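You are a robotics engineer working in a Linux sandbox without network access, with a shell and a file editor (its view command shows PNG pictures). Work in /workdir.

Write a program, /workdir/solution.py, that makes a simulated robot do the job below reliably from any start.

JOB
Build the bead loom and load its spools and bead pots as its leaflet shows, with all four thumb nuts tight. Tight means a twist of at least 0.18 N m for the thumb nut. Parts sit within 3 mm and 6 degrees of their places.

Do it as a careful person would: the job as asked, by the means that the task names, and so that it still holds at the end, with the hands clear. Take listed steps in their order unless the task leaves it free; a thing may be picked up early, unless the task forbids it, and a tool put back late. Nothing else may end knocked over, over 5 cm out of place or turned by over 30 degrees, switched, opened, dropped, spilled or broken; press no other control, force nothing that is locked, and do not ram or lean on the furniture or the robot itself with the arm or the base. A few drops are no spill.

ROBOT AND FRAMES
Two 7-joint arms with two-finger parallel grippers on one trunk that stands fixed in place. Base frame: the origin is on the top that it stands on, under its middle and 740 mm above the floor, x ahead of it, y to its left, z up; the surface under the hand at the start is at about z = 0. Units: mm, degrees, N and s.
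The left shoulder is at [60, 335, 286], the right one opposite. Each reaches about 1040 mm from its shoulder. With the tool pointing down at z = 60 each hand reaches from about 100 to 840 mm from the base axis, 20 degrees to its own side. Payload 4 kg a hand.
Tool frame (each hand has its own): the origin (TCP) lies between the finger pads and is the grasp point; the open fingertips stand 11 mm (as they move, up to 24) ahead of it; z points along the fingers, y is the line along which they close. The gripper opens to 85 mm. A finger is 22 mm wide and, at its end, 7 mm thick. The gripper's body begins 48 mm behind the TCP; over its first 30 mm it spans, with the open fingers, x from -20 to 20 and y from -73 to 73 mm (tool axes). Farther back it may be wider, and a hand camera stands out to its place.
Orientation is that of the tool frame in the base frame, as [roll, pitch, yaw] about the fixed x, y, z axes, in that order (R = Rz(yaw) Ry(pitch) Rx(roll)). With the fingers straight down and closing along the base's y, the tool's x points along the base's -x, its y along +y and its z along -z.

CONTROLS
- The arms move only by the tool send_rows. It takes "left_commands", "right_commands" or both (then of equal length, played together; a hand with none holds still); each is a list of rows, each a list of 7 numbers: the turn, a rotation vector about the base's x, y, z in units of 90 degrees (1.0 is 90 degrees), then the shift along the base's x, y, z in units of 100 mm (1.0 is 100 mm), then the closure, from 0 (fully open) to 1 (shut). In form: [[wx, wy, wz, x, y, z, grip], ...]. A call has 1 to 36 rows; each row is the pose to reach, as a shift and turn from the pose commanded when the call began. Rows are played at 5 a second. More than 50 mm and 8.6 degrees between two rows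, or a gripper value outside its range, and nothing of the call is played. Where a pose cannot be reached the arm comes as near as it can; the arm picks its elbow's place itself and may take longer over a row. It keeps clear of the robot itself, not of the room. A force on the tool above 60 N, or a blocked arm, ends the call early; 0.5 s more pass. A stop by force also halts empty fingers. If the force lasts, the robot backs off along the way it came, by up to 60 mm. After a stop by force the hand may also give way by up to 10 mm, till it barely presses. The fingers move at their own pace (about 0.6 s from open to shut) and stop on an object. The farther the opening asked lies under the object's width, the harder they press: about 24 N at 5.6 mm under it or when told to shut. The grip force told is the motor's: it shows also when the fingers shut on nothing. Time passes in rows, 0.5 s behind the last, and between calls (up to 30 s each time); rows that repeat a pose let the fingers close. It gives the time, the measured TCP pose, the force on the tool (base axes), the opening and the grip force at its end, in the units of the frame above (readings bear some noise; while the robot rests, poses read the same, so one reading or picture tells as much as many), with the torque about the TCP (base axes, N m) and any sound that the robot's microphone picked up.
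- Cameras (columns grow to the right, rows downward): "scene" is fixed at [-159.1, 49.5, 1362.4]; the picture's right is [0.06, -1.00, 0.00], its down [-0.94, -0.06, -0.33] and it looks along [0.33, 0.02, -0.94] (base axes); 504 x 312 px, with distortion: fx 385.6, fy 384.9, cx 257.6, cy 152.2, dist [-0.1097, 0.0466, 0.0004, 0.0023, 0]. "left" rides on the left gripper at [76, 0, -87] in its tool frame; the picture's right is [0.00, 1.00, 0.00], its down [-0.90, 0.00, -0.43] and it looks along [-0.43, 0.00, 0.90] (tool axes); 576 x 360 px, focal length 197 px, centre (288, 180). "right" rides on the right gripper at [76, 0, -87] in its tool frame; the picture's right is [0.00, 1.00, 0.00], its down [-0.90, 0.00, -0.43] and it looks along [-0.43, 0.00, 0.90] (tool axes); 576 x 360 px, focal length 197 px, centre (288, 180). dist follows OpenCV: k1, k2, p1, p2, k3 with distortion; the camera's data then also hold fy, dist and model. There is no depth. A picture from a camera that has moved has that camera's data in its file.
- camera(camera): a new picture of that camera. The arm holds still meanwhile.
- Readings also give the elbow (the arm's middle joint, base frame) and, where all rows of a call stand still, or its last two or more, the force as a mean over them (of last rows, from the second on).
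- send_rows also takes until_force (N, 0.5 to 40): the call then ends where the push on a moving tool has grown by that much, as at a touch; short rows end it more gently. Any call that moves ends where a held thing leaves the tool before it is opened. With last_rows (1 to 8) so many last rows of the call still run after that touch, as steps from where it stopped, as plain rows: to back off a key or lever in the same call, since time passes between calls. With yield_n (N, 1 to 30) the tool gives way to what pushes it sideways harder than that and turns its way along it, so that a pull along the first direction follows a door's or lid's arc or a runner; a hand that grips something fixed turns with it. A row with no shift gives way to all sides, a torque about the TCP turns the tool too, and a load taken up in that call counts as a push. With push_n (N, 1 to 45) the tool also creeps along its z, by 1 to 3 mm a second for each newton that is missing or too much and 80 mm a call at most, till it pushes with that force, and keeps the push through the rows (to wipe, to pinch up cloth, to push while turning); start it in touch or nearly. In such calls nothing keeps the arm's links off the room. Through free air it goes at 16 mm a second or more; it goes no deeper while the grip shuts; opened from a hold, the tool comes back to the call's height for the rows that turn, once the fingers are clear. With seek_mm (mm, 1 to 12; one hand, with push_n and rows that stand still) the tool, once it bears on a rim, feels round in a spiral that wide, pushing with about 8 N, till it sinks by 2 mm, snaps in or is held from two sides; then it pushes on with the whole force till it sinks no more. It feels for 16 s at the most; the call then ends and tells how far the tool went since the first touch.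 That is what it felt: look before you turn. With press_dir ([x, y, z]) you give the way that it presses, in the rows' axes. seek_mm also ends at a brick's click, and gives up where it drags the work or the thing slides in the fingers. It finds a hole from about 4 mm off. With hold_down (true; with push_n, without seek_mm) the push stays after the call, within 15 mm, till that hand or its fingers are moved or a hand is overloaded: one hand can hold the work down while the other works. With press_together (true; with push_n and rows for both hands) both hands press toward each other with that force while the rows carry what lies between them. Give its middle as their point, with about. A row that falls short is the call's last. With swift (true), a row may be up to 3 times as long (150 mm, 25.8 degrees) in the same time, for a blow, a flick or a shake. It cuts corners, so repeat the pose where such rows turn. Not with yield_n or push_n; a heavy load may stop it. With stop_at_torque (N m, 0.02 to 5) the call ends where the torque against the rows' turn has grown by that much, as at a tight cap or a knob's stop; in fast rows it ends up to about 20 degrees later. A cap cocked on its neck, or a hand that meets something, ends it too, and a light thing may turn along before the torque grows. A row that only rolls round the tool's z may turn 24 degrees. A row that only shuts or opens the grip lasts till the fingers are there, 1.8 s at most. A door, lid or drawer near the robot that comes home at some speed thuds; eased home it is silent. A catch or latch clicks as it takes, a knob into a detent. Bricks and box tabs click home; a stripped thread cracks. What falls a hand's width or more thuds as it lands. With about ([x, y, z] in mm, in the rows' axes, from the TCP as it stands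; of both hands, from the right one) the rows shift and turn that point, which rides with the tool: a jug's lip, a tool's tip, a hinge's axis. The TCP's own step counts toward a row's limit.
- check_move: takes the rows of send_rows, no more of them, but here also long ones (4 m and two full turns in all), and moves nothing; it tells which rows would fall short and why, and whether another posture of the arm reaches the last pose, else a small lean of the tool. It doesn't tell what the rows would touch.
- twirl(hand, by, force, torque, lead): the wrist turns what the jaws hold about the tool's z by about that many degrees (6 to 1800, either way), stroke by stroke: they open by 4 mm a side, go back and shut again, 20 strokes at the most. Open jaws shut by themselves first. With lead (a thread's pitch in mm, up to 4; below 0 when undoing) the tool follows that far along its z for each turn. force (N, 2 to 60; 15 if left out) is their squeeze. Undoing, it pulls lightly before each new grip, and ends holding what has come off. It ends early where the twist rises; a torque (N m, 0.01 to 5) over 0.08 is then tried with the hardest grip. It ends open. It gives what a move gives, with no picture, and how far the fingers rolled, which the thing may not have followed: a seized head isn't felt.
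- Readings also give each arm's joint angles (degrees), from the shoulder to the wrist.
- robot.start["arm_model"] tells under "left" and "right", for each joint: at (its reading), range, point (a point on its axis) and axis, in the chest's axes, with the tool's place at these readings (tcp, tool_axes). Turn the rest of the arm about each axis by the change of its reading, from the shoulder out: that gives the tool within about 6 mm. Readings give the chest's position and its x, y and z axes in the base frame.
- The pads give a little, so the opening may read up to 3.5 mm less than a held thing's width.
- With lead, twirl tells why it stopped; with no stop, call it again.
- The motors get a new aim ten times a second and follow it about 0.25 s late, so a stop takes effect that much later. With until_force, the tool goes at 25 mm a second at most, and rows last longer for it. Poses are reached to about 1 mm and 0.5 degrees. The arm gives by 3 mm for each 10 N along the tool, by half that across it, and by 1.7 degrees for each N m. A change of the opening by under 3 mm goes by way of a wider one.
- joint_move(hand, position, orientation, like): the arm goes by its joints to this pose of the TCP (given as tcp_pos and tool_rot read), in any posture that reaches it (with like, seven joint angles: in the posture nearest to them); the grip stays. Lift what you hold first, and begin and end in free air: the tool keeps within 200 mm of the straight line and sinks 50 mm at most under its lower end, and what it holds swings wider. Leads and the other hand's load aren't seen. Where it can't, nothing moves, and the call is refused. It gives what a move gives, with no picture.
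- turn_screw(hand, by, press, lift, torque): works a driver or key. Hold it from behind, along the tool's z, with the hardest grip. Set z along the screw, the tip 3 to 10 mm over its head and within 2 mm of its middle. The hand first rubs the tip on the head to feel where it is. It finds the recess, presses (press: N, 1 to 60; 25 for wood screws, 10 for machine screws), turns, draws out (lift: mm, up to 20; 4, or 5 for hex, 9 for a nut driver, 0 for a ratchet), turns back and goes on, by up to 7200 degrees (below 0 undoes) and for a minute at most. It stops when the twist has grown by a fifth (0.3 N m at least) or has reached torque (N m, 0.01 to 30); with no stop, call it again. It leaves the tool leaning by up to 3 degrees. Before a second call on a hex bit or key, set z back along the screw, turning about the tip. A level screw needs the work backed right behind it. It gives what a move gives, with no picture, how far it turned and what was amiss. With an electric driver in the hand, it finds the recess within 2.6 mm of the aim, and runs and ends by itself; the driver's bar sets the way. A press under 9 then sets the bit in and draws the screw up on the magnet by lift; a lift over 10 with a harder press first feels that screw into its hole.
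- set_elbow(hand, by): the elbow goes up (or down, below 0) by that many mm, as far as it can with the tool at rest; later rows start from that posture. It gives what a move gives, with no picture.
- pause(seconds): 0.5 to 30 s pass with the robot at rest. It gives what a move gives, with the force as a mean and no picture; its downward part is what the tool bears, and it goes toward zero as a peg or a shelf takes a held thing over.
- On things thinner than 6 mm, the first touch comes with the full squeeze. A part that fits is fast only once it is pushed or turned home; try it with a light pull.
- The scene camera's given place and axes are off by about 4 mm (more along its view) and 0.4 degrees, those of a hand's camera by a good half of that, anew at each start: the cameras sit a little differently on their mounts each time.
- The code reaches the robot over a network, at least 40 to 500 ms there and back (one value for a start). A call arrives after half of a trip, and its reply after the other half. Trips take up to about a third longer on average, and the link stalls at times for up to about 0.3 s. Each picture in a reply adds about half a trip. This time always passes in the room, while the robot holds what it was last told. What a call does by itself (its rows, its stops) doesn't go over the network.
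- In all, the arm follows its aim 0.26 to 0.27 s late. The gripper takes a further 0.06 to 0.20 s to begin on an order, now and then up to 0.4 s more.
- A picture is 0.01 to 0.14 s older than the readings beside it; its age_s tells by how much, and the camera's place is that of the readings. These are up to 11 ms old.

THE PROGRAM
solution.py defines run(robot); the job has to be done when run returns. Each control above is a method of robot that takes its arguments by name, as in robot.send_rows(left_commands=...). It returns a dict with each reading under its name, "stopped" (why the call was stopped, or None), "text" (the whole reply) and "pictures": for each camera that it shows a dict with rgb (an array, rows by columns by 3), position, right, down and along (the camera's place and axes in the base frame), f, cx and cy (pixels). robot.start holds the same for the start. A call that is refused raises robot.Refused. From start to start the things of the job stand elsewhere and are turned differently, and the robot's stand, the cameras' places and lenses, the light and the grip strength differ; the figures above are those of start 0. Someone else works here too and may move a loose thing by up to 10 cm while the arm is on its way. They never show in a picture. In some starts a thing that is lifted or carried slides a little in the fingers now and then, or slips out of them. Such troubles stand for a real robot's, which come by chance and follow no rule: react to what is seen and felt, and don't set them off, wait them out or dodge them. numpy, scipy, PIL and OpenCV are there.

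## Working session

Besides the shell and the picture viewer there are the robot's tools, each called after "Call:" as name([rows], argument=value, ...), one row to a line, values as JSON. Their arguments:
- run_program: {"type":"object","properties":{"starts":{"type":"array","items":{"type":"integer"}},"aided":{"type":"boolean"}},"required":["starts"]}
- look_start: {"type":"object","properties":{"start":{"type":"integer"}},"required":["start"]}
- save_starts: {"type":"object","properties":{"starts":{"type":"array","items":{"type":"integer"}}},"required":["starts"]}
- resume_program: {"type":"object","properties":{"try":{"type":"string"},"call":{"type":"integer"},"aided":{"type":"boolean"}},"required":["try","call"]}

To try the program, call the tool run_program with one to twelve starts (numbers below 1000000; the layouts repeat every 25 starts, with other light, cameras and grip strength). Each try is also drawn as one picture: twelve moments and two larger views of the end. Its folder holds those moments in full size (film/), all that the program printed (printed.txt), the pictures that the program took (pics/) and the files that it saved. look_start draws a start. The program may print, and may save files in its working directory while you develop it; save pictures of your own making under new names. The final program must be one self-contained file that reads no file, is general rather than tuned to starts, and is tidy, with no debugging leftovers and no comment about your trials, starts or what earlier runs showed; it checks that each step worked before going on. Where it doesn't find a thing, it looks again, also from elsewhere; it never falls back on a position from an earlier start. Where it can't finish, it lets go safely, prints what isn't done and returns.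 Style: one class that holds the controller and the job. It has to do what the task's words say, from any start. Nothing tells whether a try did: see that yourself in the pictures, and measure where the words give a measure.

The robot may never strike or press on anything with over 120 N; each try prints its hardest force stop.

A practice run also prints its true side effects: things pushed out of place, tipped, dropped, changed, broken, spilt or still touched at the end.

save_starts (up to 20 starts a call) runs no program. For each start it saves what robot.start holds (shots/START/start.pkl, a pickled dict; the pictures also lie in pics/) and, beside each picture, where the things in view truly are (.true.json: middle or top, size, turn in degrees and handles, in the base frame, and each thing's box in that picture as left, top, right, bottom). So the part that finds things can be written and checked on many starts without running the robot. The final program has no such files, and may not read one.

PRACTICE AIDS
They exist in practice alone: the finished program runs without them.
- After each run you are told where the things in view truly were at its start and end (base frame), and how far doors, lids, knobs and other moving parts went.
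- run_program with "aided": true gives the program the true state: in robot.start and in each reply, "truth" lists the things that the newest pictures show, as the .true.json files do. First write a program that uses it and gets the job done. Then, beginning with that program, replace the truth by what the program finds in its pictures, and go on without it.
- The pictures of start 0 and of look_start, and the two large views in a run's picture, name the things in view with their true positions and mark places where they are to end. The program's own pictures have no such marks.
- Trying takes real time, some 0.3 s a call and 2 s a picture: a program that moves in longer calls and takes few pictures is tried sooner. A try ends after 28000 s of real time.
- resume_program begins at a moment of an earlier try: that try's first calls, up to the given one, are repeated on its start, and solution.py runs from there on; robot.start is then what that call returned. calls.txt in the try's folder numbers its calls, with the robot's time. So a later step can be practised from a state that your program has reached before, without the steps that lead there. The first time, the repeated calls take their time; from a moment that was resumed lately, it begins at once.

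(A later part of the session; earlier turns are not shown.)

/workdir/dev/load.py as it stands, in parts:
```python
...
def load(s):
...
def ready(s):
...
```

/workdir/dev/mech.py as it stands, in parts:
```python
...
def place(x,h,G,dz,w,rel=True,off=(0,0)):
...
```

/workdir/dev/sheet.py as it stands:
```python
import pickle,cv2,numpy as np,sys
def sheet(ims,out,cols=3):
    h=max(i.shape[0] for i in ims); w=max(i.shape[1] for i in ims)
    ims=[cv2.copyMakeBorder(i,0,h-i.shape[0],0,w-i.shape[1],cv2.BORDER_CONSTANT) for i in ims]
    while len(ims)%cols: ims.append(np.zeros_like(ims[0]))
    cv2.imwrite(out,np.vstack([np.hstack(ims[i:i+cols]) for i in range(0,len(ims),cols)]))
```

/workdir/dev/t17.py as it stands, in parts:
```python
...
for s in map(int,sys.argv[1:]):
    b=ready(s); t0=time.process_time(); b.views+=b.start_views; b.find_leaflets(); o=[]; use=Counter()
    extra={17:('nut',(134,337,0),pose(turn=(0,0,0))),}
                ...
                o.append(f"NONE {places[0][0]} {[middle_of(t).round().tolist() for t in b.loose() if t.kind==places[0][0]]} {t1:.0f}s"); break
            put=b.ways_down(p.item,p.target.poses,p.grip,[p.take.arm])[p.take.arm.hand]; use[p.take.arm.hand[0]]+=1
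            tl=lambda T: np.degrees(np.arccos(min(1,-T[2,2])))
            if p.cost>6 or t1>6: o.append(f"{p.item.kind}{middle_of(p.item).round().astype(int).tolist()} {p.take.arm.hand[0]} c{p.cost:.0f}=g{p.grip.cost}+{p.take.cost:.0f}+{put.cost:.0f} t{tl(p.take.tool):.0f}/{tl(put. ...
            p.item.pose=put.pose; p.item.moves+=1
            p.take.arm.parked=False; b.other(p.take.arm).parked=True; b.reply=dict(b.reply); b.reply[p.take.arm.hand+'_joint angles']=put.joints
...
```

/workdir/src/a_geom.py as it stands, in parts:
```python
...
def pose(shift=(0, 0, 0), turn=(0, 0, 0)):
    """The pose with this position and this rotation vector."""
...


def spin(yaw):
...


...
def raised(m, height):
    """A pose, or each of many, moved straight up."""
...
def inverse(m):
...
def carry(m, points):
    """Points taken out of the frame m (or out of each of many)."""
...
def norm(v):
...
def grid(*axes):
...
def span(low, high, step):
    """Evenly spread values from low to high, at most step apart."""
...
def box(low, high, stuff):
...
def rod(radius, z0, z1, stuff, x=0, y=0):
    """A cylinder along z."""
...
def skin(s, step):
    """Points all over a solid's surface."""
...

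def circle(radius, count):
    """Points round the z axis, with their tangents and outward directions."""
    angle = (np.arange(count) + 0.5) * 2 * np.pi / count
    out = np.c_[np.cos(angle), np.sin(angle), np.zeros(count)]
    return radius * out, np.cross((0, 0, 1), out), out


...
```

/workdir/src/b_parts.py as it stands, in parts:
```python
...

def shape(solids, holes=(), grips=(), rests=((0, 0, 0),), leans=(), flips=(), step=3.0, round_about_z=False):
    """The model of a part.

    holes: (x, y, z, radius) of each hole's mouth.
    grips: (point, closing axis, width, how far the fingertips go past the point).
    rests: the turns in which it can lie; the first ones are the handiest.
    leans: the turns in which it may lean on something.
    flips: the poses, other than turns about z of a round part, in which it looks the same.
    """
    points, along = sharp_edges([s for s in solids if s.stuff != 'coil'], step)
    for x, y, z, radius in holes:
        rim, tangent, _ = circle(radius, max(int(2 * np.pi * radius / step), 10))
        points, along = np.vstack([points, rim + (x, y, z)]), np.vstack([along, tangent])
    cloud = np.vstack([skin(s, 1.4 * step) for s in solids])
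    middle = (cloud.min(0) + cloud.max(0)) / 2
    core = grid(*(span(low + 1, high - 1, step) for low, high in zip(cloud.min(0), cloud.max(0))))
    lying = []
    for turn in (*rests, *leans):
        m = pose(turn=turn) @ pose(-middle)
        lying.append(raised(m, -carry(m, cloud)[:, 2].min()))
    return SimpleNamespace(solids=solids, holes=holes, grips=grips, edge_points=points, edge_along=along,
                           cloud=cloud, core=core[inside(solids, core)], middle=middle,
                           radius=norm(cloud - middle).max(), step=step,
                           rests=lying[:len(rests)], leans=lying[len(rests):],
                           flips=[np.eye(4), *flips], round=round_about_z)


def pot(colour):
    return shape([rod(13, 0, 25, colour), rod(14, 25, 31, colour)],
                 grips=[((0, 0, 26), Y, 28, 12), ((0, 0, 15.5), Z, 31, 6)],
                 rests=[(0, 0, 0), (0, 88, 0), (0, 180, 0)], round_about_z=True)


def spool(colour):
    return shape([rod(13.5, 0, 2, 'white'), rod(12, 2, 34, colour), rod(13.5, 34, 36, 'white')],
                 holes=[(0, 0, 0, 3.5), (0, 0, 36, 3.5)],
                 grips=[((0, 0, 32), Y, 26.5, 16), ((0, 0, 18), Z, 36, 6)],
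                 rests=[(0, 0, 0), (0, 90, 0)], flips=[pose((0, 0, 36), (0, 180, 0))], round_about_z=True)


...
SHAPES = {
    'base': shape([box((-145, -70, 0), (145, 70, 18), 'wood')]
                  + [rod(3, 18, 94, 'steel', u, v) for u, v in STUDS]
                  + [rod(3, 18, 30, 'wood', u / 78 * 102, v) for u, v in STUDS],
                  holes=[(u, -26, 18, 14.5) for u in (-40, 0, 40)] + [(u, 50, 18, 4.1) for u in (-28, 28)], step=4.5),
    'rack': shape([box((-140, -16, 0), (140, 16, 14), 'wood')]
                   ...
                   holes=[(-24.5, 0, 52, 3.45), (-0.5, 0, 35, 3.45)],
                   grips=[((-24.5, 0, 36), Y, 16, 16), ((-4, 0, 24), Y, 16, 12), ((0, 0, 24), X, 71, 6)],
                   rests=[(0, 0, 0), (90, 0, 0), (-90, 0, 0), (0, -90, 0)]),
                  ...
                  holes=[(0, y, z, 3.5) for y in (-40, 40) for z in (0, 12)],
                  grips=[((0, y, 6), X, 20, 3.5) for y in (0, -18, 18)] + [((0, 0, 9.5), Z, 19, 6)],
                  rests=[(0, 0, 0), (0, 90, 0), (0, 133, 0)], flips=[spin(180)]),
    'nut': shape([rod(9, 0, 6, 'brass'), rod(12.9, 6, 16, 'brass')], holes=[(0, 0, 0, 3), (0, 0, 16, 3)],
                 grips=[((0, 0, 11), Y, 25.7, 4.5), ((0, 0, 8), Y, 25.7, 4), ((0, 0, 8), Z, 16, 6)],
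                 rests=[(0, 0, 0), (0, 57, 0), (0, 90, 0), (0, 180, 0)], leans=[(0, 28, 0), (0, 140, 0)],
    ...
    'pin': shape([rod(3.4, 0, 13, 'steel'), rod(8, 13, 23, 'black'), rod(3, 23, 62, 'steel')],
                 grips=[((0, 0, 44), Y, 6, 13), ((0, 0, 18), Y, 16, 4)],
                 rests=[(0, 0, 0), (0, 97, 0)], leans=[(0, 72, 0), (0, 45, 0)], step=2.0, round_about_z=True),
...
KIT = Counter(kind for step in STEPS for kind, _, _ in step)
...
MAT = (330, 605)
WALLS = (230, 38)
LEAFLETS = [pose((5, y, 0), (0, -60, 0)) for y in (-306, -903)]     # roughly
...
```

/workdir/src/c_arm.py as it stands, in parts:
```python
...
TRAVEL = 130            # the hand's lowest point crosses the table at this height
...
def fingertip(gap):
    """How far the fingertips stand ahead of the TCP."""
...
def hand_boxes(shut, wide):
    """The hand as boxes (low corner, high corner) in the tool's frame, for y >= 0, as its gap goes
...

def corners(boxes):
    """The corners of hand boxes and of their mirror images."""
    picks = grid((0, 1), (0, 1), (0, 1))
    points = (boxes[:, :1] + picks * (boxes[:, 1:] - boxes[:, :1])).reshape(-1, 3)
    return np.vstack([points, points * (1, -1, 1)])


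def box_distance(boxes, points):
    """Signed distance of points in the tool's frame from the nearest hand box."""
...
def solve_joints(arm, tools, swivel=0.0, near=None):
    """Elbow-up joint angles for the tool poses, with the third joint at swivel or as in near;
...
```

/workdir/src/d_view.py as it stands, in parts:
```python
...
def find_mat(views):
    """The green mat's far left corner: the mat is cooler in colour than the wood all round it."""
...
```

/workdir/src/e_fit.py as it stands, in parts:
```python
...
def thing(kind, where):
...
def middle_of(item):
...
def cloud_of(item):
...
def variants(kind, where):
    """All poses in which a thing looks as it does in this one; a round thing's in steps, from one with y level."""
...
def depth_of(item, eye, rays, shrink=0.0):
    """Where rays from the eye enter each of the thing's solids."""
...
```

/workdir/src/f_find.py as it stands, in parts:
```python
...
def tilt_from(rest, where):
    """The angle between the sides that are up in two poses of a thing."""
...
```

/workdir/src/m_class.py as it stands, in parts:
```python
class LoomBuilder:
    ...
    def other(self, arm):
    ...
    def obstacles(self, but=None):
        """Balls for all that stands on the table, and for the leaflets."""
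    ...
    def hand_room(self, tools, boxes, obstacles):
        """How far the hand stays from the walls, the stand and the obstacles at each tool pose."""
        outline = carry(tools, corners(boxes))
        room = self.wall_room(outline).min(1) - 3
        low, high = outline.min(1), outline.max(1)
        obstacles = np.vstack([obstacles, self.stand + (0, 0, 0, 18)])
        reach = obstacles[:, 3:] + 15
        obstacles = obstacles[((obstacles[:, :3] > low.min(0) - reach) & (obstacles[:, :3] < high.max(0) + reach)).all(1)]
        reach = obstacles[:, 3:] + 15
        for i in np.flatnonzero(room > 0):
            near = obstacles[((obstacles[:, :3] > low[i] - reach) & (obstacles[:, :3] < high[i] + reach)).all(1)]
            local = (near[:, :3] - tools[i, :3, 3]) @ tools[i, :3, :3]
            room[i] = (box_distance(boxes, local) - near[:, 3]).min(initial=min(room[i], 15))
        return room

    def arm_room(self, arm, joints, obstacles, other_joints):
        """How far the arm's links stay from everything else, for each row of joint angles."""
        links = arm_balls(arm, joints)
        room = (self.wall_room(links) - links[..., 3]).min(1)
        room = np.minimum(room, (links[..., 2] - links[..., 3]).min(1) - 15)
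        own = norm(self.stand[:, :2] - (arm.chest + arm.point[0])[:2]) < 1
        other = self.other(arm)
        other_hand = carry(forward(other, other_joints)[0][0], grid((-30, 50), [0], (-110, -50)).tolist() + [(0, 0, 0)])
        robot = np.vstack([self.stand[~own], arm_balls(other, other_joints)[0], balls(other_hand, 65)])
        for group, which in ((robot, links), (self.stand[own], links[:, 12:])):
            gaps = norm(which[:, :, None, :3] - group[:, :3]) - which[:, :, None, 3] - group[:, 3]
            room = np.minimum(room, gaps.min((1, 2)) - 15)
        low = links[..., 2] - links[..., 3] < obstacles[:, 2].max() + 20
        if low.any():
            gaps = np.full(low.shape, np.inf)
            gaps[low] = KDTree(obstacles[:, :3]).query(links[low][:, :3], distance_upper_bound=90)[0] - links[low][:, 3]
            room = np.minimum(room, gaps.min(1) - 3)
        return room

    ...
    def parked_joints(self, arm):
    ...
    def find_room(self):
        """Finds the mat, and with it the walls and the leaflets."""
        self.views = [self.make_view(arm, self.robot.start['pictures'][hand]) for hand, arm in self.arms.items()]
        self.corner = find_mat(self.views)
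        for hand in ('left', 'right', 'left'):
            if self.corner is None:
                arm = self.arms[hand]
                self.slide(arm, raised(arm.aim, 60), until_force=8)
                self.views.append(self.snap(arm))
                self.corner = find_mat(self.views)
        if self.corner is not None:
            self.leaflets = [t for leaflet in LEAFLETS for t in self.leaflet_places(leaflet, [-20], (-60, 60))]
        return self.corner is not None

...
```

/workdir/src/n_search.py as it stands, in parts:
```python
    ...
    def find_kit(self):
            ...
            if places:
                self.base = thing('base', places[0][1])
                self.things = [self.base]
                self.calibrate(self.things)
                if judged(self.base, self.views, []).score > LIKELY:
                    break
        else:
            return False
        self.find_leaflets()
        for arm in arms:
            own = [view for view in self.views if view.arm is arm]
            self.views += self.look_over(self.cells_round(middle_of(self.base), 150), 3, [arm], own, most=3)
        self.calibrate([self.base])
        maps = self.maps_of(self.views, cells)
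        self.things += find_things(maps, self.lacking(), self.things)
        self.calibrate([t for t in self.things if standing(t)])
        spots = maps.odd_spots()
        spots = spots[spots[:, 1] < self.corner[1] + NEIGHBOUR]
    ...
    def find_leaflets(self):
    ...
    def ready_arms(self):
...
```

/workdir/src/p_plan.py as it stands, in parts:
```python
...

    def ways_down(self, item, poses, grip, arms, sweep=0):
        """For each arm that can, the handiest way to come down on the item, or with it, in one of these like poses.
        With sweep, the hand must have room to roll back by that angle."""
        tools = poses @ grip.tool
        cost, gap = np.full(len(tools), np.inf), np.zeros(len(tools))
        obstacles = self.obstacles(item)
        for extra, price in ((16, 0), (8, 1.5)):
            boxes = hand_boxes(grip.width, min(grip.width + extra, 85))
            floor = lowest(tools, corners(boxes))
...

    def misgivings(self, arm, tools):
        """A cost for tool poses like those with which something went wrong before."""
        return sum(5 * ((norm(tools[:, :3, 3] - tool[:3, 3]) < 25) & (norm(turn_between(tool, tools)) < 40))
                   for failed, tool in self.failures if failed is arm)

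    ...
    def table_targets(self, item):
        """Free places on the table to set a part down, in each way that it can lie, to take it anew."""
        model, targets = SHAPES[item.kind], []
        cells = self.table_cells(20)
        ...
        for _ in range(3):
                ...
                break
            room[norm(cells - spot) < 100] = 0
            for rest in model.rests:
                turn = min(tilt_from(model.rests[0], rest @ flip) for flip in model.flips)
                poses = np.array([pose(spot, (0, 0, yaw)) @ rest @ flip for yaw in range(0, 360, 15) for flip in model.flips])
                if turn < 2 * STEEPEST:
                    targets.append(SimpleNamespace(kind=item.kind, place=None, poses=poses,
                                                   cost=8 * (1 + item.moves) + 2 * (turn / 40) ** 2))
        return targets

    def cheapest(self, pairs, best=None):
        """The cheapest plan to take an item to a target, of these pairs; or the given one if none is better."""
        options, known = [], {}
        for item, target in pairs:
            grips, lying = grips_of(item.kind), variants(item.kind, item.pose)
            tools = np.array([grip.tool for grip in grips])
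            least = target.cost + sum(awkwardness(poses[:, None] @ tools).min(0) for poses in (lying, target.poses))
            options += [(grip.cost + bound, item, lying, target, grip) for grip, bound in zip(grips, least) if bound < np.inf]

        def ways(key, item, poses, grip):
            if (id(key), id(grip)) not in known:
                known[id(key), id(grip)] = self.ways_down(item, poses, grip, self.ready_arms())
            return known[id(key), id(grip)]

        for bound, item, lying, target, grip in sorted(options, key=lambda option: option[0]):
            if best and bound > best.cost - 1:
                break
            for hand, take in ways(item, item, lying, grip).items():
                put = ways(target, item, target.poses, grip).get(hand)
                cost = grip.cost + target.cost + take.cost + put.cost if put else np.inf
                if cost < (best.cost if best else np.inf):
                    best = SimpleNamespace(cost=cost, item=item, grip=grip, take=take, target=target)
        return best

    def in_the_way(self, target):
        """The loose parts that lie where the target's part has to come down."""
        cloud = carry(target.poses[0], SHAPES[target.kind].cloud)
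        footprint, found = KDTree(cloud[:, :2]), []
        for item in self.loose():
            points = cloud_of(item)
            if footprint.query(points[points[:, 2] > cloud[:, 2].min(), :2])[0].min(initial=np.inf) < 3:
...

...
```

```bash
cd /workdir; cat > src/g_grip.py <<'E'
# ---------------------------------------------------------------- grips

STEEPEST = 64                           # the most that the hand leans from straight down
MARGINS = (1.5, 3, 5, 8)                # room beside the hand
MARGIN_COSTS = np.array([np.inf, 5, 2, 0.5, 0])
RELIEF_REACH = 230

# How the open hand may stand to its grip: (wider than the part by, off its middle by, leaning by, turned by).
SQUARELY = [(extra, 0, 0, 0) for extra in (17, 11, 7)]
ASKEW = [(extra, aside, lean, turn) for extra, aside in ((17, 0), (11, 0), (5, 0), (28, 0), (26, 8), (26, -8), (42, 16), (42, -16))
         for lean in (0, 10, -10, 20, -20) for turn in (0, 20, -20)]


@cache
def grips_of(kind):
    """The ways to hold a part: the tool's pose in the part's frame, the point held (in the tool's),
    the part's width there, how unsure the hold is, and whether it is exact enough for seating the part."""
    model, found = SHAPES[kind], []
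    sites = [(site, min(rank, 1), True) for rank, site in enumerate(model.grips)] + [(site, 3, False) for site in model.lifts]
    for (point, axis, width, depth), rank, exact in sites:
        angles = [0] if model.round and axis[2] else range(0, 360, 15)
        sides = [1] if model.round and not axis[2] else [1, -1]
        offsets = [(aside, deep, (aside != 0) + (deep < depth)) for aside in (0, -7, 7) for deep in {depth, min(depth, 4)}]
        for angle, side, (aside, deep, cost) in product(angles, sides, offsets + [(-9, 2, 6), (9, 2, 6)]):
            ahead = pose(turn=axis * angle)[:3, :3] @ np.roll(axis, 1)
            tool, held = pose(point), np.array([aside, 0, fingertip(width) - deep])
            tool[:3, :3] = np.c_[np.cross(side * axis, ahead), side * axis, ahead]
            tool = tool @ pose(-held)
            if box_distance(hand_boxes(width, width), carry(inverse(tool), model.cloud)).min() > -0.6:
                found.append(SimpleNamespace(tool=tool, held=held, width=width, cost=rank + cost, exact=exact))
    return found


def awkwardness(tools):
    """What it costs to come at a part with these tool poses: the hand's lean, and the slope along which it closes."""
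    lean = np.degrees(np.arccos(np.clip(-tools[..., 2, 2], -1, 1)))
    slope = np.degrees(np.arcsin(np.clip(np.abs(tools[..., 2, 1]), 0, 1)))
    return np.where((lean < STEEPEST) & (slope < 35), (lean / 20) ** 2 + (slope / 9) ** 2, np.inf)


def lowest(tools, points):
    return (tools[..., 2, :3] @ points.T).min(-1) + tools[..., 2, 3]


def relief(middle, items, discs=(), walls=(np.inf, np.inf)):
    """How high the hand has to stay round a place, mm by mm, for each of the margins."""
    low = np.floor(middle[:2]) - RELIEF_REACH
    heights = np.zeros((2 * RELIEF_REACH,) * 2, np.float32)
    for x, y, z, radius in sorted(discs, key=lambda disc: disc[2] + disc[3]):
        cv2.circle(heights, (int(y - low[1]), int(x - low[0])), int(round(radius)), float(z + radius), -1)
    for item in items:
        cloud = cloud_of(item)[:, :2] - low
        (i0, j0), (i1, j1) = np.clip([cloud.min(0) - 1, cloud.max(0) + 2], 0, len(heights)).astype(int)
        if i0 < i1 and j0 < j1:
            eye = np.array([*middle[:2], 1e7])
            spots = grid(low[0] + np.arange(i0, i1) + 0.5, low[1] + np.arange(j0, j1) + 0.5, [0])
            tops = eye[2] * (1 - depth_of(item, eye, spots - eye).min(0))
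            heights[i0:i1, j0:j1] = np.maximum(heights[i0:i1, j0:j1], tops.reshape(i1 - i0, j1 - j0))
    i, j = np.clip(walls - low, 0, len(heights)).astype(int)
    heights[i:] = heights[:, j:] = 1e4
    brushes = [(np.hypot(*np.mgrid[-8:9, -8:9]) <= margin).astype(np.uint8) for margin in MARGINS]
    return SimpleNamespace(low=low, maps=np.stack([cv2.dilate(heights, brush) + 2 for brush in brushes], -1))


def margins_kept(ground, tools, points):
    """For each tool pose, how many of the margins the hand's points keep as they come straight down to it."""
    kept = np.full(len(tools), len(MARGINS))
    for some in (points[::23], points[::5], points):
        for batch in np.array_split(np.flatnonzero(kept), len(some) * np.count_nonzero(kept) // 400000 + 1):
            x, y, z = np.moveaxis(carry(tools[batch], some), -1, 0)
            i, j = (np.clip(v - start, 0, len(ground.maps) - 1).astype(int) for v, start in zip((x, y), ground.low))
            kept[batch] = (z[..., None] > ground.maps[i, j]).all(1).sum(1)
    return kept


E
python3 - <<'E'
def sub(f,a,b):
    s=open(f).read(); assert s.count(a)==1,(f,a,s.count(a)); open(f,'w').write(s.replace(a,b))
sub('/workdir/src/a_geom.py','''def circle(''','''def prism(profile, half, step):
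    """Points all over a body with this outline in y and z, from -half to half in x."""
    profile = np.array(profile, np.float32)
    rim = np.vstack([np.linspace(a, b, int(norm(b - a) / step) + 1, endpoint=False)
                     for a, b in zip(profile, np.roll(profile, -1, 0))])
    face = grid(*(span(low, high, step) for low, high in zip(profile.min(0), profile.max(0))))
    face = face[[cv2.pointPolygonTest(profile, point, False) > 0 for point in face]]
    return np.vstack([np.insert(rim, 0, x, 1) for x in span(-half, half, step)] + [np.insert(face, 0, x, 1) for x in (-half, half)])


def circle(''')
sub('/workdir/src/c_arm.py','''def corners(''','''@cache
def hand_points(shut, wide):
    """Points all over the hand as its gap goes from shut to wide."""
    y, out, tip, back = shut / 2, wide / 2, fingertip(shut), fingertip(wide)
    knuckle = min(61 + 0.17 * wide, 68)
    finger = [(y, tip), (y + 7.5, tip), (out + 7.5, back), (out + 7.5, back - 6), (out + 13.5, back - 6),
              (out + 13.5, back - 38), (y, back - 38)]
    link = [(y, tip - 38), (y + 13.5, tip - 36), (out + 29, back - 43), (out + 31, back - 48), (knuckle, -57 - 0.27 * shut),
            (knuckle, -70 - 0.27 * wide), (41, -100), (0, -100), (0, -48)]
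    palm = [(y + 1, tip - 42), (out + 15, back - 42), (41, -75), (41, -130), (0, -130), (0, -48)]
    half = np.vstack([prism(finger, 11.3, 4), prism(link, 15, 7), prism(palm, 20, 8)])
    mounted = [skin(box(low * (1, 0, 1) - high * Y, high, 'black'), 9) for low, high in hand_boxes(shut, wide)[5:]]
    return np.vstack([half, half * (1, -1, 1), skin(rod(39, -135, -92, 'black'), 9), *mounted])


def corners(''')
f='/workdir/src/b_parts.py'
sub(f,"grips=(), rests","grips=(), lifts=(), rests")
sub(f,"    rests: the turns in","    lifts: more such grips, good only for taking it out of a tight place.\n    rests: the turns in")
sub(f,"grips=grips, edge_points","grips=grips, lifts=lifts, edge_points")
sub(f,"""                  grips=[((0, y, 6), X, 20, 3.5) for y in (0, -18, 18)] + [((0, 0, 9.5), Z, 19, 6)],
""","""                  grips=[((0, y, 6), X, 20, 3.5) for y in (0, -18, 18)] + [((0, y, 9), X, 20, 3) for y in (0, -18, 18)],
                  lifts=[((0, y, 16.5), X, 7.2, 2.4) for y in (0, -14, 14)] + [((0, 0, 9.5), Z, 19, 6)],
""")
sub(f,"grips=[((0, 0, 11), Y, 25.7, 4.5), ((0, 0, 8), Y, 25.7, 4), ((0, 0, 8), Z, 16, 6)]","grips=[((0, 0, z), Y, 25.7, depth) for z, depth in ((11, 4.5), (8.5, 4), (13, 3))], lifts=[((0, 0, 8), Z, 16, 6)]")
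sub(f,"grips=[((0, 0, 26), Y, 28, 12), ((0, 0, 15.5), Z, 31, 6)]","grips=[((0, 0, 26), Y, 28, 12)], lifts=[((0, 0, 15.5), Z, 31, 6)]")
sub(f,"grips=[((0, 0, 32), Y, 26.5, 16), ((0, 0, 18), Z, 36, 6)]","grips=[((0, 0, 32), Y, 26.5, 16)], lifts=[((0, 0, 18), Z, 36, 6)]")
sub(f,"grips=[((0, 0, 44), Y, 6, 13), ((0, 0, 18), Y, 16, 4)]","grips=[((0, 0, 44), Y, 6, 13)], lifts=[((0, 0, 18), Y, 16, 4)]")
sub(f,"grips=[((-24.5, 0, 36), Y, 16, 16), ((-4, 0, 24), Y, 16, 12), ((0, 0, 24), X, 71, 6)]","grips=[((-24.5, 0, 36), Y, 16, 16), ((-24.5, 0, 44), Y, 16, 6), ((-4, 0, 26), Y, 16, 12)],\n                   lifts=[((0, 0, 24), X, 71, 6), ((-24.5, 0, 46), X, 22, 6), ((29.5, 0, 28), Y, 16, 8)]")
sub(f,"WALLS = (230, 38)","WALLS = (230, 39)")
sub('/workdir/src/m_class.py',"obstacles = np.vstack([obstacles, self.stand + (0, 0, 0, 18)])","obstacles = np.vstack([obstacles, self.stand + (0, 0, 0, 4)])")
sub('/workdir/src/m_class.py',"""        robot = np.vstack([self.stand[~own], arm_balls""","""        shunned = self.stand + np.outer(self.stand[:, 1] ** 2 > 100 ** 2, (0, 0, 0, 11))
        robot = np.vstack([shunned[~own], arm_balls""")
f='/workdir/src/p_plan.py'
s=open(f).read(); i=s.index('    def ways_down'); j=s.index('    def misgivings')
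s=s[:i]+'''    def site(self, item, poses):
        """The surroundings of a part that lies, or is to lie, in one of these like poses."""
        middle = middle_of(thing(item.kind, poses[0]))
        others = [t for t in self.things if t is not item] + self.leaflets
        discs = np.vstack([self.stand + (0, 0, 0, 3), self.clutter])
        return SimpleNamespace(kind=item.kind, poses=poses, obstacles=self.obstacles(item), known={},
                               ground=relief(middle, others, discs, self.corner + WALLS),
                               own=relief(middle, [thing(item.kind, poses[0])]) if item.pose is poses[0] else None)

    def ways_down(self, site, grip, arms, stances=SQUARELY, sweep=0):
        """For each arm that can, the handiest way to come straight down on the part, or with it.
        With sweep, the hand must have room to roll back by that angle."""
        square = site.poses[np.isfinite(awkwardness(site.poses @ grip.tool))]
        found = []
        for extra in {stance[0] for stance in stances}:
            skews = np.array([stance[1:] for stance in stances if stance[0] == extra], float)
            shifts = np.array([pose(grip.held, (lean, 0, turn)) @ pose(aside * Y - grip.held) for aside, lean, turn in skews])
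            tools = (square[:, None] @ grip.tool @ shifts).reshape(-1, 4, 4)
            gap = min(grip.width + extra, 85)
            cost = awkwardness(tools) + np.resize(np.abs(skews) @ (1 / 4, 1 / 10, 1 / 10), len(tools))
            checks = [(site.ground, hand_points(grip.width, gap), roll) for roll in range(0, sweep + 1, 30)]
            kept = np.where(np.isfinite(cost), len(MARGINS), 0)
            for ground, points, roll in checks + [(site.own, hand_points(gap, gap), 0)] * (site.own is not None):
                kept[kept > 0] = np.minimum(kept[kept > 0], margins_kept(ground, tools[kept > 0] @ spin(-roll), points))
            cost += MARGIN_COSTS[kept] + max(17 - extra, 0) / 10
            found += [(cost[i], tools[i], gap) for i in np.flatnonzero(kept)]
        best = {}
        for cost, tool, gap in sorted(found, key=lambda option: option[0]):
            best.setdefault(tuple(np.round(tool[:3, :2].ravel() * 6)), (cost, tool, gap))
        if not best:
            return {}
        cost, tools, gap = (np.repeat(column, 3, 0) for column in zip(*islice(best.values(), 30)))
        floor = lowest(tools, hand_points(grip.width, grip.width)[::3])
        tops = raised(tools, TRAVEL - np.minimum(floor, lowest(site.poses[0], SHAPES[site.kind].cloud)))
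        swivel, ways = np.resize([0, -30, 30], len(tools)), {}
        for arm in arms:
            low, reached = solve_joints(arm, tools, swivel)
            rolled = low[:, 6] - sweep * np.sign(arm.axis[6] @ arm.tool_axes[2])
            good = np.flatnonzero(reached & (np.abs(rolled) < arm.range[6, 1] - 10))
            if len(good):
                high, reached = solve_joints(arm, tops[good], near=low[good])
                room = reached * np.minimum(*(self.arm_room(arm, joints, site.obstacles, self.parked_joints(self.other(arm)))
                                              for joints in (low[good], high)))
                total = (cost[good] + np.abs(swivel[good]) / 25 + np.maximum(15 - room, 0) ** 2 / 40 + 0.4 * arm.parked
                         + np.abs(high - self.joints(arm)).max(1) / 300 + self.misgivings(arm, tools[good]))
                k = np.argmin(np.where(room > 0, total, np.inf))
                if room[k] > 0:
                    i = good[k]
                    ways[arm.hand] = SimpleNamespace(arm=arm, cost=total[k], tool=tools[i], top=tops[i], joints=high[k],
                                                     gap=gap[i], floor=floor[i])
        return ways

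'''+s[j:]
i=s.index('            for rest in model.rests:'); j=s.index('    def in_the_way')
s=s[:i]+'''            for rest in model.rests:
                turn = min(tilt_from(model.rests[0], rest @ flip) for flip in model.flips)
                alike = model.flips + [flip @ spin(180) for flip in model.flips if model.round and abs(rest[2, 2]) < 0.99]
                poses = np.array([pose(spot, (0, 0, yaw)) @ rest @ flip for yaw in range(0, 360, 15) for flip in alike])
                targets.append(SimpleNamespace(kind=item.kind, place=None, poses=poses,
                                               cost=8 * (1 + item.moves) + 2 * (turn / 40) ** 2))
        return targets

    def cheapest(self, pairs, best=None):
        """The cheapest plan to take an item to a target, of these pairs; or the given one if none is better."""
        options, sites = [], {}
        for item, target in pairs:
            grips, lying = grips_of(item.kind), variants(item.kind, item.pose)
            tools = np.array([grip.tool for grip in grips])
            least = target.cost + sum(awkwardness(poses[:, None] @ tools).min(0) for poses in (lying, target.poses))
            options += [(grip.cost + bound, item, lying, target, grip) for grip, bound in zip(grips, least)
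                        if bound < np.inf and (grip.exact or not target.place)]

        def ways(owner, item, poses, grip, stances):
            if id(owner) not in sites:
                sites[id(owner)] = self.site(item, poses, own=owner is item)
            site, key = sites[id(owner)], (id(grip), id(stances))
            if key not in site.known:
                site.known[key] = self.ways_down(site, grip, self.ready_arms(), stances)
            return site.known[key]

        for bound, item, lying, target, grip in sorted(options, key=lambda option: option[0]):
            if best and bound > 0.85 * best.cost - 0.7:
                break
            for hand, take in ways(item, item, lying, grip, SQUARELY if target.place else ASKEW).items():
                if best is None or grip.cost + target.cost + take.cost < best.cost:
                    put = ways(target, item, target.poses, grip, SQUARELY).get(hand)
                    cost = grip.cost + target.cost + take.cost + put.cost if put else np.inf
                    if cost < (best.cost if best else np.inf):
                        best = SimpleNamespace(cost=cost, item=item, grip=grip, take=take, put=put, target=target)
        return best

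'''+s[j:]
s=s.replace('''    def site(self, item, poses):
        """The surroundings of a part that lies, or is to lie, in one of these like poses."""''','''    def site(self, item, poses, own=False):
        """The surroundings of a part that is to lie in one of these like poses; with own, it lies there now."""''').replace("own=relief(middle, [thing(item.kind, poses[0])]) if item.pose is poses[0] else None)","own=relief(middle, [item]) if own else None)")
open(f,'w').write(s)
f='/workdir/dev/t17.py'
sub(f,"put=b.ways_down(p.item,p.target.poses,p.grip,[p.take.arm])[p.take.arm.hand]","put=p.put")
sub(f,"p.item.pose=put.pose","p.item.pose=put.tool@inverse(p.grip.tool)")
sub(f,"b.find_leaflets()","b.corner=find_mat(b.views); b.find_leaflets()")
sub(f,"p.cost>6 or t1>6","p.cost>7.5 or t1>8")
sub('/workdir/src/n_search.py',"        self.find_leaflets()\n","        corner = find_mat(self.views)\n        self.corner = self.corner if corner is None else corner\n        self.find_leaflets()\n")
E
python3 -c "
exec(open('/workdir/dev/load.py').read())
print(len(hand_points(20,37)),{k:len(grips_of(k)) for k in KIT})"
time timeout 570 bash dev/par.sh dev/t17.py
```

```text
3340 {'cheek': 1702, 'roller': 384, 'comb': 1562, 'nut': 448, 'red pot': 208, 'white pot': 208, 'teal pot': 208, 'pin': 254, 'blue spool': 208, 'yellow spool': 208}
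0 29s {'r': 8, 'l': 11} nut[219, -47, 12] l c8=g1+4+3 t28/30 1s
1 42s {'r': 9, 'l': 9} cheek[212, 473, 26] l c5=g2+1+1 t15/15 9s | nut[133, 370, 8] l c12=g1+6+6 t45/45 1s | NONE nut [] 0s
2 27s {'l': 20} teal pot[582, 760, 15] l c12=g1+3+0 t10/0 STAGE 1s
3 42s {'r': 7, 'l': 14} cheek[437, 444, 26] l c13=g1+4+1 t18/15 STAGE 10s | comb[263, 103, 10] l c12=g3+1+0 t0/0 STAGE 3s
4 24s {'r': 16, 'l': 3} cheek[83, 233, 26] r c8=g1+4+3 t30/30 1s | comb[415, 385, 9] l c10=g1+7+1 t15/15 1s
5 29s {'l': 17, 'r': 2} 
6 34s {'l': 18, 'r': 1} 
7 41s {'l': 17, 'r': 3} roller[65, 169, 12] l c9=g2+2+4 t30/30 9s | pin[214, 224, 14] r c24=g3+3+10 t11/60 STAGE 1s
8 27s {'l': 8, 'r': 11} cheek[186, 390, 26] l c8=g0+3+5 t30/30 2s
9 40s {'l': 18, 'r': 1} 
10 35s {'r': 6, 'l': 13} cheek[72, -170, 26] l c5=g2+2+1 t0/0 10s | cheek[104, 29, 26] r c8=g2+2+4 t15/15 1s
11 24s {'l': 17, 'r': 2} cheek[139, 407, 26] r c13=g2+8+4 t15/15 6s
12 35s {'l': 9, 'r': 11} cheek[234, 461, 26] r c8=g0+3+5 t30/30 2s | comb[265, 326, 9] r c24=g9+7+0 t0/0 STAGE 4s
13 45s {'r': 2, 'l': 18} cheek[230, 620, 26] l c4=g1+1+3 t0/0 9s | cheek[120, 679, 26] l c4=g2+2+1 t15/15 10s | teal pot[327, 709, 16] l c10=g0+1+1 t15/15 STAGE 2s
14 70s {'r': 14, 'l': 11} cheek[85, -63, 26] r c9=g1+3+5 t30/30 2s | nut[269, 234, 8] r c63=g7+7+0 t7/0 STAGE 5s | nut[320, -171, 8] l c59=g1+1+1 t0/0 STAGE 8s | nut[340, 346, 8] l c66=g1+0+0 t0/0 STAGE 6s | nut[340, 346, 8] l c74=g1+0+0 t0/0 STAGE 6s | nut[340, 346, 8] l c82=g1+0+0 t0/0 STAGE 7s | nut[340, 346, 8] l c90=g1+0+0 t0/0 STAGE 6s | nut[340, 346, 8] l c98=g1+0+0 t0/0 STAGE 6s
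15 59s {'l': 15, 'r': 6} cheek[73, 498, 26] l c19=g1+10+1 t25/15 STAGE 17s | nut[117, 548, 8] r c12=g1+6+5 t45/45 3s | nut[66, 414, 8] l c19=g1+13+6 t45/45 5s | white pot[224, 575, 16] l c17=g1+5+3 t31/30 STAGE 6s
16 30s {'r': 4, 'l': 15} 
17 31s {'r': 7, 'l': 12} cheek[192, 455, 26] l c13=g1+3+1 t18/15 STAGE 7s | NONE nut [] 0s
18 27s {'l': 18} cheek[170, 312, 26] l c8=g1+3+4 t30/30 1s | NONE pin [] 0s
19 68s {'l': 17, 'r': 3} cheek[145, 416, 26] l c18=g2+5+3 t31/30 STAGE 40s
20 40s {'l': 17, 'r': 3} cheek[509, 129, 26] l c3=g1+0+2 t0/0 11s | nut[254, 267, 12] r c24=g2+7+3 t10/33 STAGE 5s
21 28s {'r': 9, 'l': 11} cheek[100, -24, 26] l c9=g2+5+2 t30/30 1s | comb[201, 374, 10] r c13=g1+3+0 t10/0 STAGE 3s
22 78s {'l': 18, 'r': 7} roller[54, 484, 12] l c12=g6+5+1 t21/15 4s | nut[227, 411, 9] r c58=g1+8+0 t13/0 STAGE 4s | nut[350, 79, 8] l c59=g1+1+1 t0/0 STAGE 7s | nut[-30, 596, 8] l c66=g1+0+0 t0/0 STAGE 6s | nut[-30, 596, 8] l c74=g1+0+0 t0/0 STAGE 6s | nut[-30, 596, 8] l c82=g1+0+0 t0/0 STAGE 7s | nut[-30, 596, 8] l c90=g1+0+0 t0/0 STAGE 6s | nut[-30, 596, 8] l c98=g1+0+0 t0/0 STAGE 6s
23 30s {'r': 16, 'l': 3} cheek[283, -135, 26] r c3=g2+0+1 t0/0 9s
24 32s {'l': 6, 'r': 13} 
real	8m50.803s
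user	17m18.811s
sys	0m1.756s
```

```bash
cd /workdir; cat > dev/t21.py <<'E'
exec(open('/workdir/dev/load.py').read())
b=ready(14); b.views+=b.start_views; b.find_leaflets()
it=min((t for t in b.things if t.kind=='nut'),key=lambda t:norm(middle_of(t)[:2]-(269,234)))
T=b.table_targets(it); print([(round(t.cost),t.poses[0][:3,3].round()) for t in T])
it.pose=T[3].poses[0]; T=b.table_targets(it); tg=T[2]
s1=b.site(it,variants('nut',it.pose),True); s2=b.site(it,tg.poses)
for g in grips_of('nut'):
    a1,a2=awkwardness(s1.poses@g.tool).min(),awkwardness(s2.poses@g.tool).min()
    if a1+a2<11:
        w1=b.ways_down(s1,g,b.ready_arms()); w2=b.ways_down(s2,g,b.ready_arms())
        print(g.cost,g.held,round(a1),round(a2),'floor',lowest(s1.poses[0]@g.tool,hand_points(25.7,25.7)).round(1),{h:round(w.cost) for h,w in w1.items()},{h:round(w.cost) for h,w in w2.items()})
E
python3 dev/t21.py
```

```text
[(8, array([198., -91.,   0.])), (12, array([191., -91.,   7.])), (18, array([190., -91.,  13.])), (48, array([198., -91.,  16.])), (8, array([  98., -171.,    0.])), (12, array([  91., -171.,    7.])), (18, array([  90., -171.,   13.])), (48, array([  98., -171.,   16.])), (8, array([ 358., -171.,    0.])), (12, array([ 351., -171.,    7.])), (18, array([ 350., -171.,   13.])), (48, array([ 358., -171.,   16.]))]
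0 [ 0.    0.   19.55] 5 5 floor -6.2 {} {}
1 [ 0.    0.   20.05] 5 5 floor -5.8 {} {}
1 [-7.    0.   19.55] 5 5 floor -1.2 {} {}
2 [-7.    0.   20.05] 5 5 floor -0.9 {} {}
1 [ 7.    0.   19.55] 5 5 floor -11.1 {} {'left': 6, 'right': 8}
2 [ 7.    0.   20.05] 5 5 floor -10.8 {} {'left': 6, 'right': 8}
6 [-9.    0.   22.05] 5 5 floor 2.0 {} {}
6 [ 9.    0.   22.05] 5 5 floor -10.8 {} {'left': 6, 'right': 5}
0 [ 0.    0.   19.55] 5 5 floor -6.2 {} {}
1 [ 0.    0.   20.05] 5 5 floor -5.8 {} {}
1 [-7.    0.   19.55] 5 5 floor -11.1 {} {'left': 5, 'right': 7}
2 [-7.    0.   20.05] 5 5 floor -10.8 {} {'left': 5, 'right': 7}
1 [ 7.    0.   19.55] 5 5 floor -1.2 {} {}
2 [ 7.    0.   20.05] 5 5 floor -0.9 {} {}
6 [-9.    0.   22.05] 5 5 floor -10.8 {} {'left': 5, 'right': 7}
6 [ 9.    0.   22.05] 5 5 floor 2.0 {} {}
1 [ 0.    0.   20.05] 5 5 floor -3.3 {} {}
2 [-7.    0.   20.05] 5 5 floor 1.6 {} {}
2 [ 7.    0.   20.05] 5 5 floor -8.3 {} {'left': 6, 'right': 8}
7 [-9.    0.   22.05] 5 5 floor 4.5 {'left': 5, 'right': 7} {}
7 [ 9.    0.   22.05] 5 5 floor -8.3 {} {'left': 6, 'right': 5}
1 [ 0.    0.   20.05] 5 5 floor -3.3 {} {}
2 [-7.    0.   20.05] 5 5 floor -8.3 {} {'left': 5, 'right': 7}
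2 [ 7.    0.   20.05] 5 5 floor 1.6 {} {}
7 [-9.    0.   22.05] 5 5 floor -8.3 {} {'left': 5, 'right': 7}
7 [ 9.    0.   22.05] 5 5 floor 4.5 {'left': 6} {}
1 [ 0.    0.   21.05] 5 5 floor -7.1 {} {'left': 6}
2 [-7.    0.   21.05] 5 5 floor -2.2 {} {}
2 [ 7.    0.   21.05] 5 5 floor -12.1 {} {'left': 6, 'right': 5}
7 [-9.    0.   22.05] 5 5 floor -0.0 {} {}
7 [ 9.    0.   22.05] 5 5 floor -12.8 {} {'left': 6, 'right': 5}
1 [ 0.    0.   21.05] 5 5 floor -7.1 {} {'left': 5, 'right': 7}
2 [-7.    0.   21.05] 5 5 floor -12.1 {} {'left': 5, 'right': 7}
2 [ 7.    0.   21.05] 5 5 floor -2.2 {} {}
7 [-9.    0.   22.05] 5 5 floor -12.8 {} {'left': 5, 'right': 7}
7 [ 9.    0.   22.05] 5 5 floor -0.0 {} {}
```

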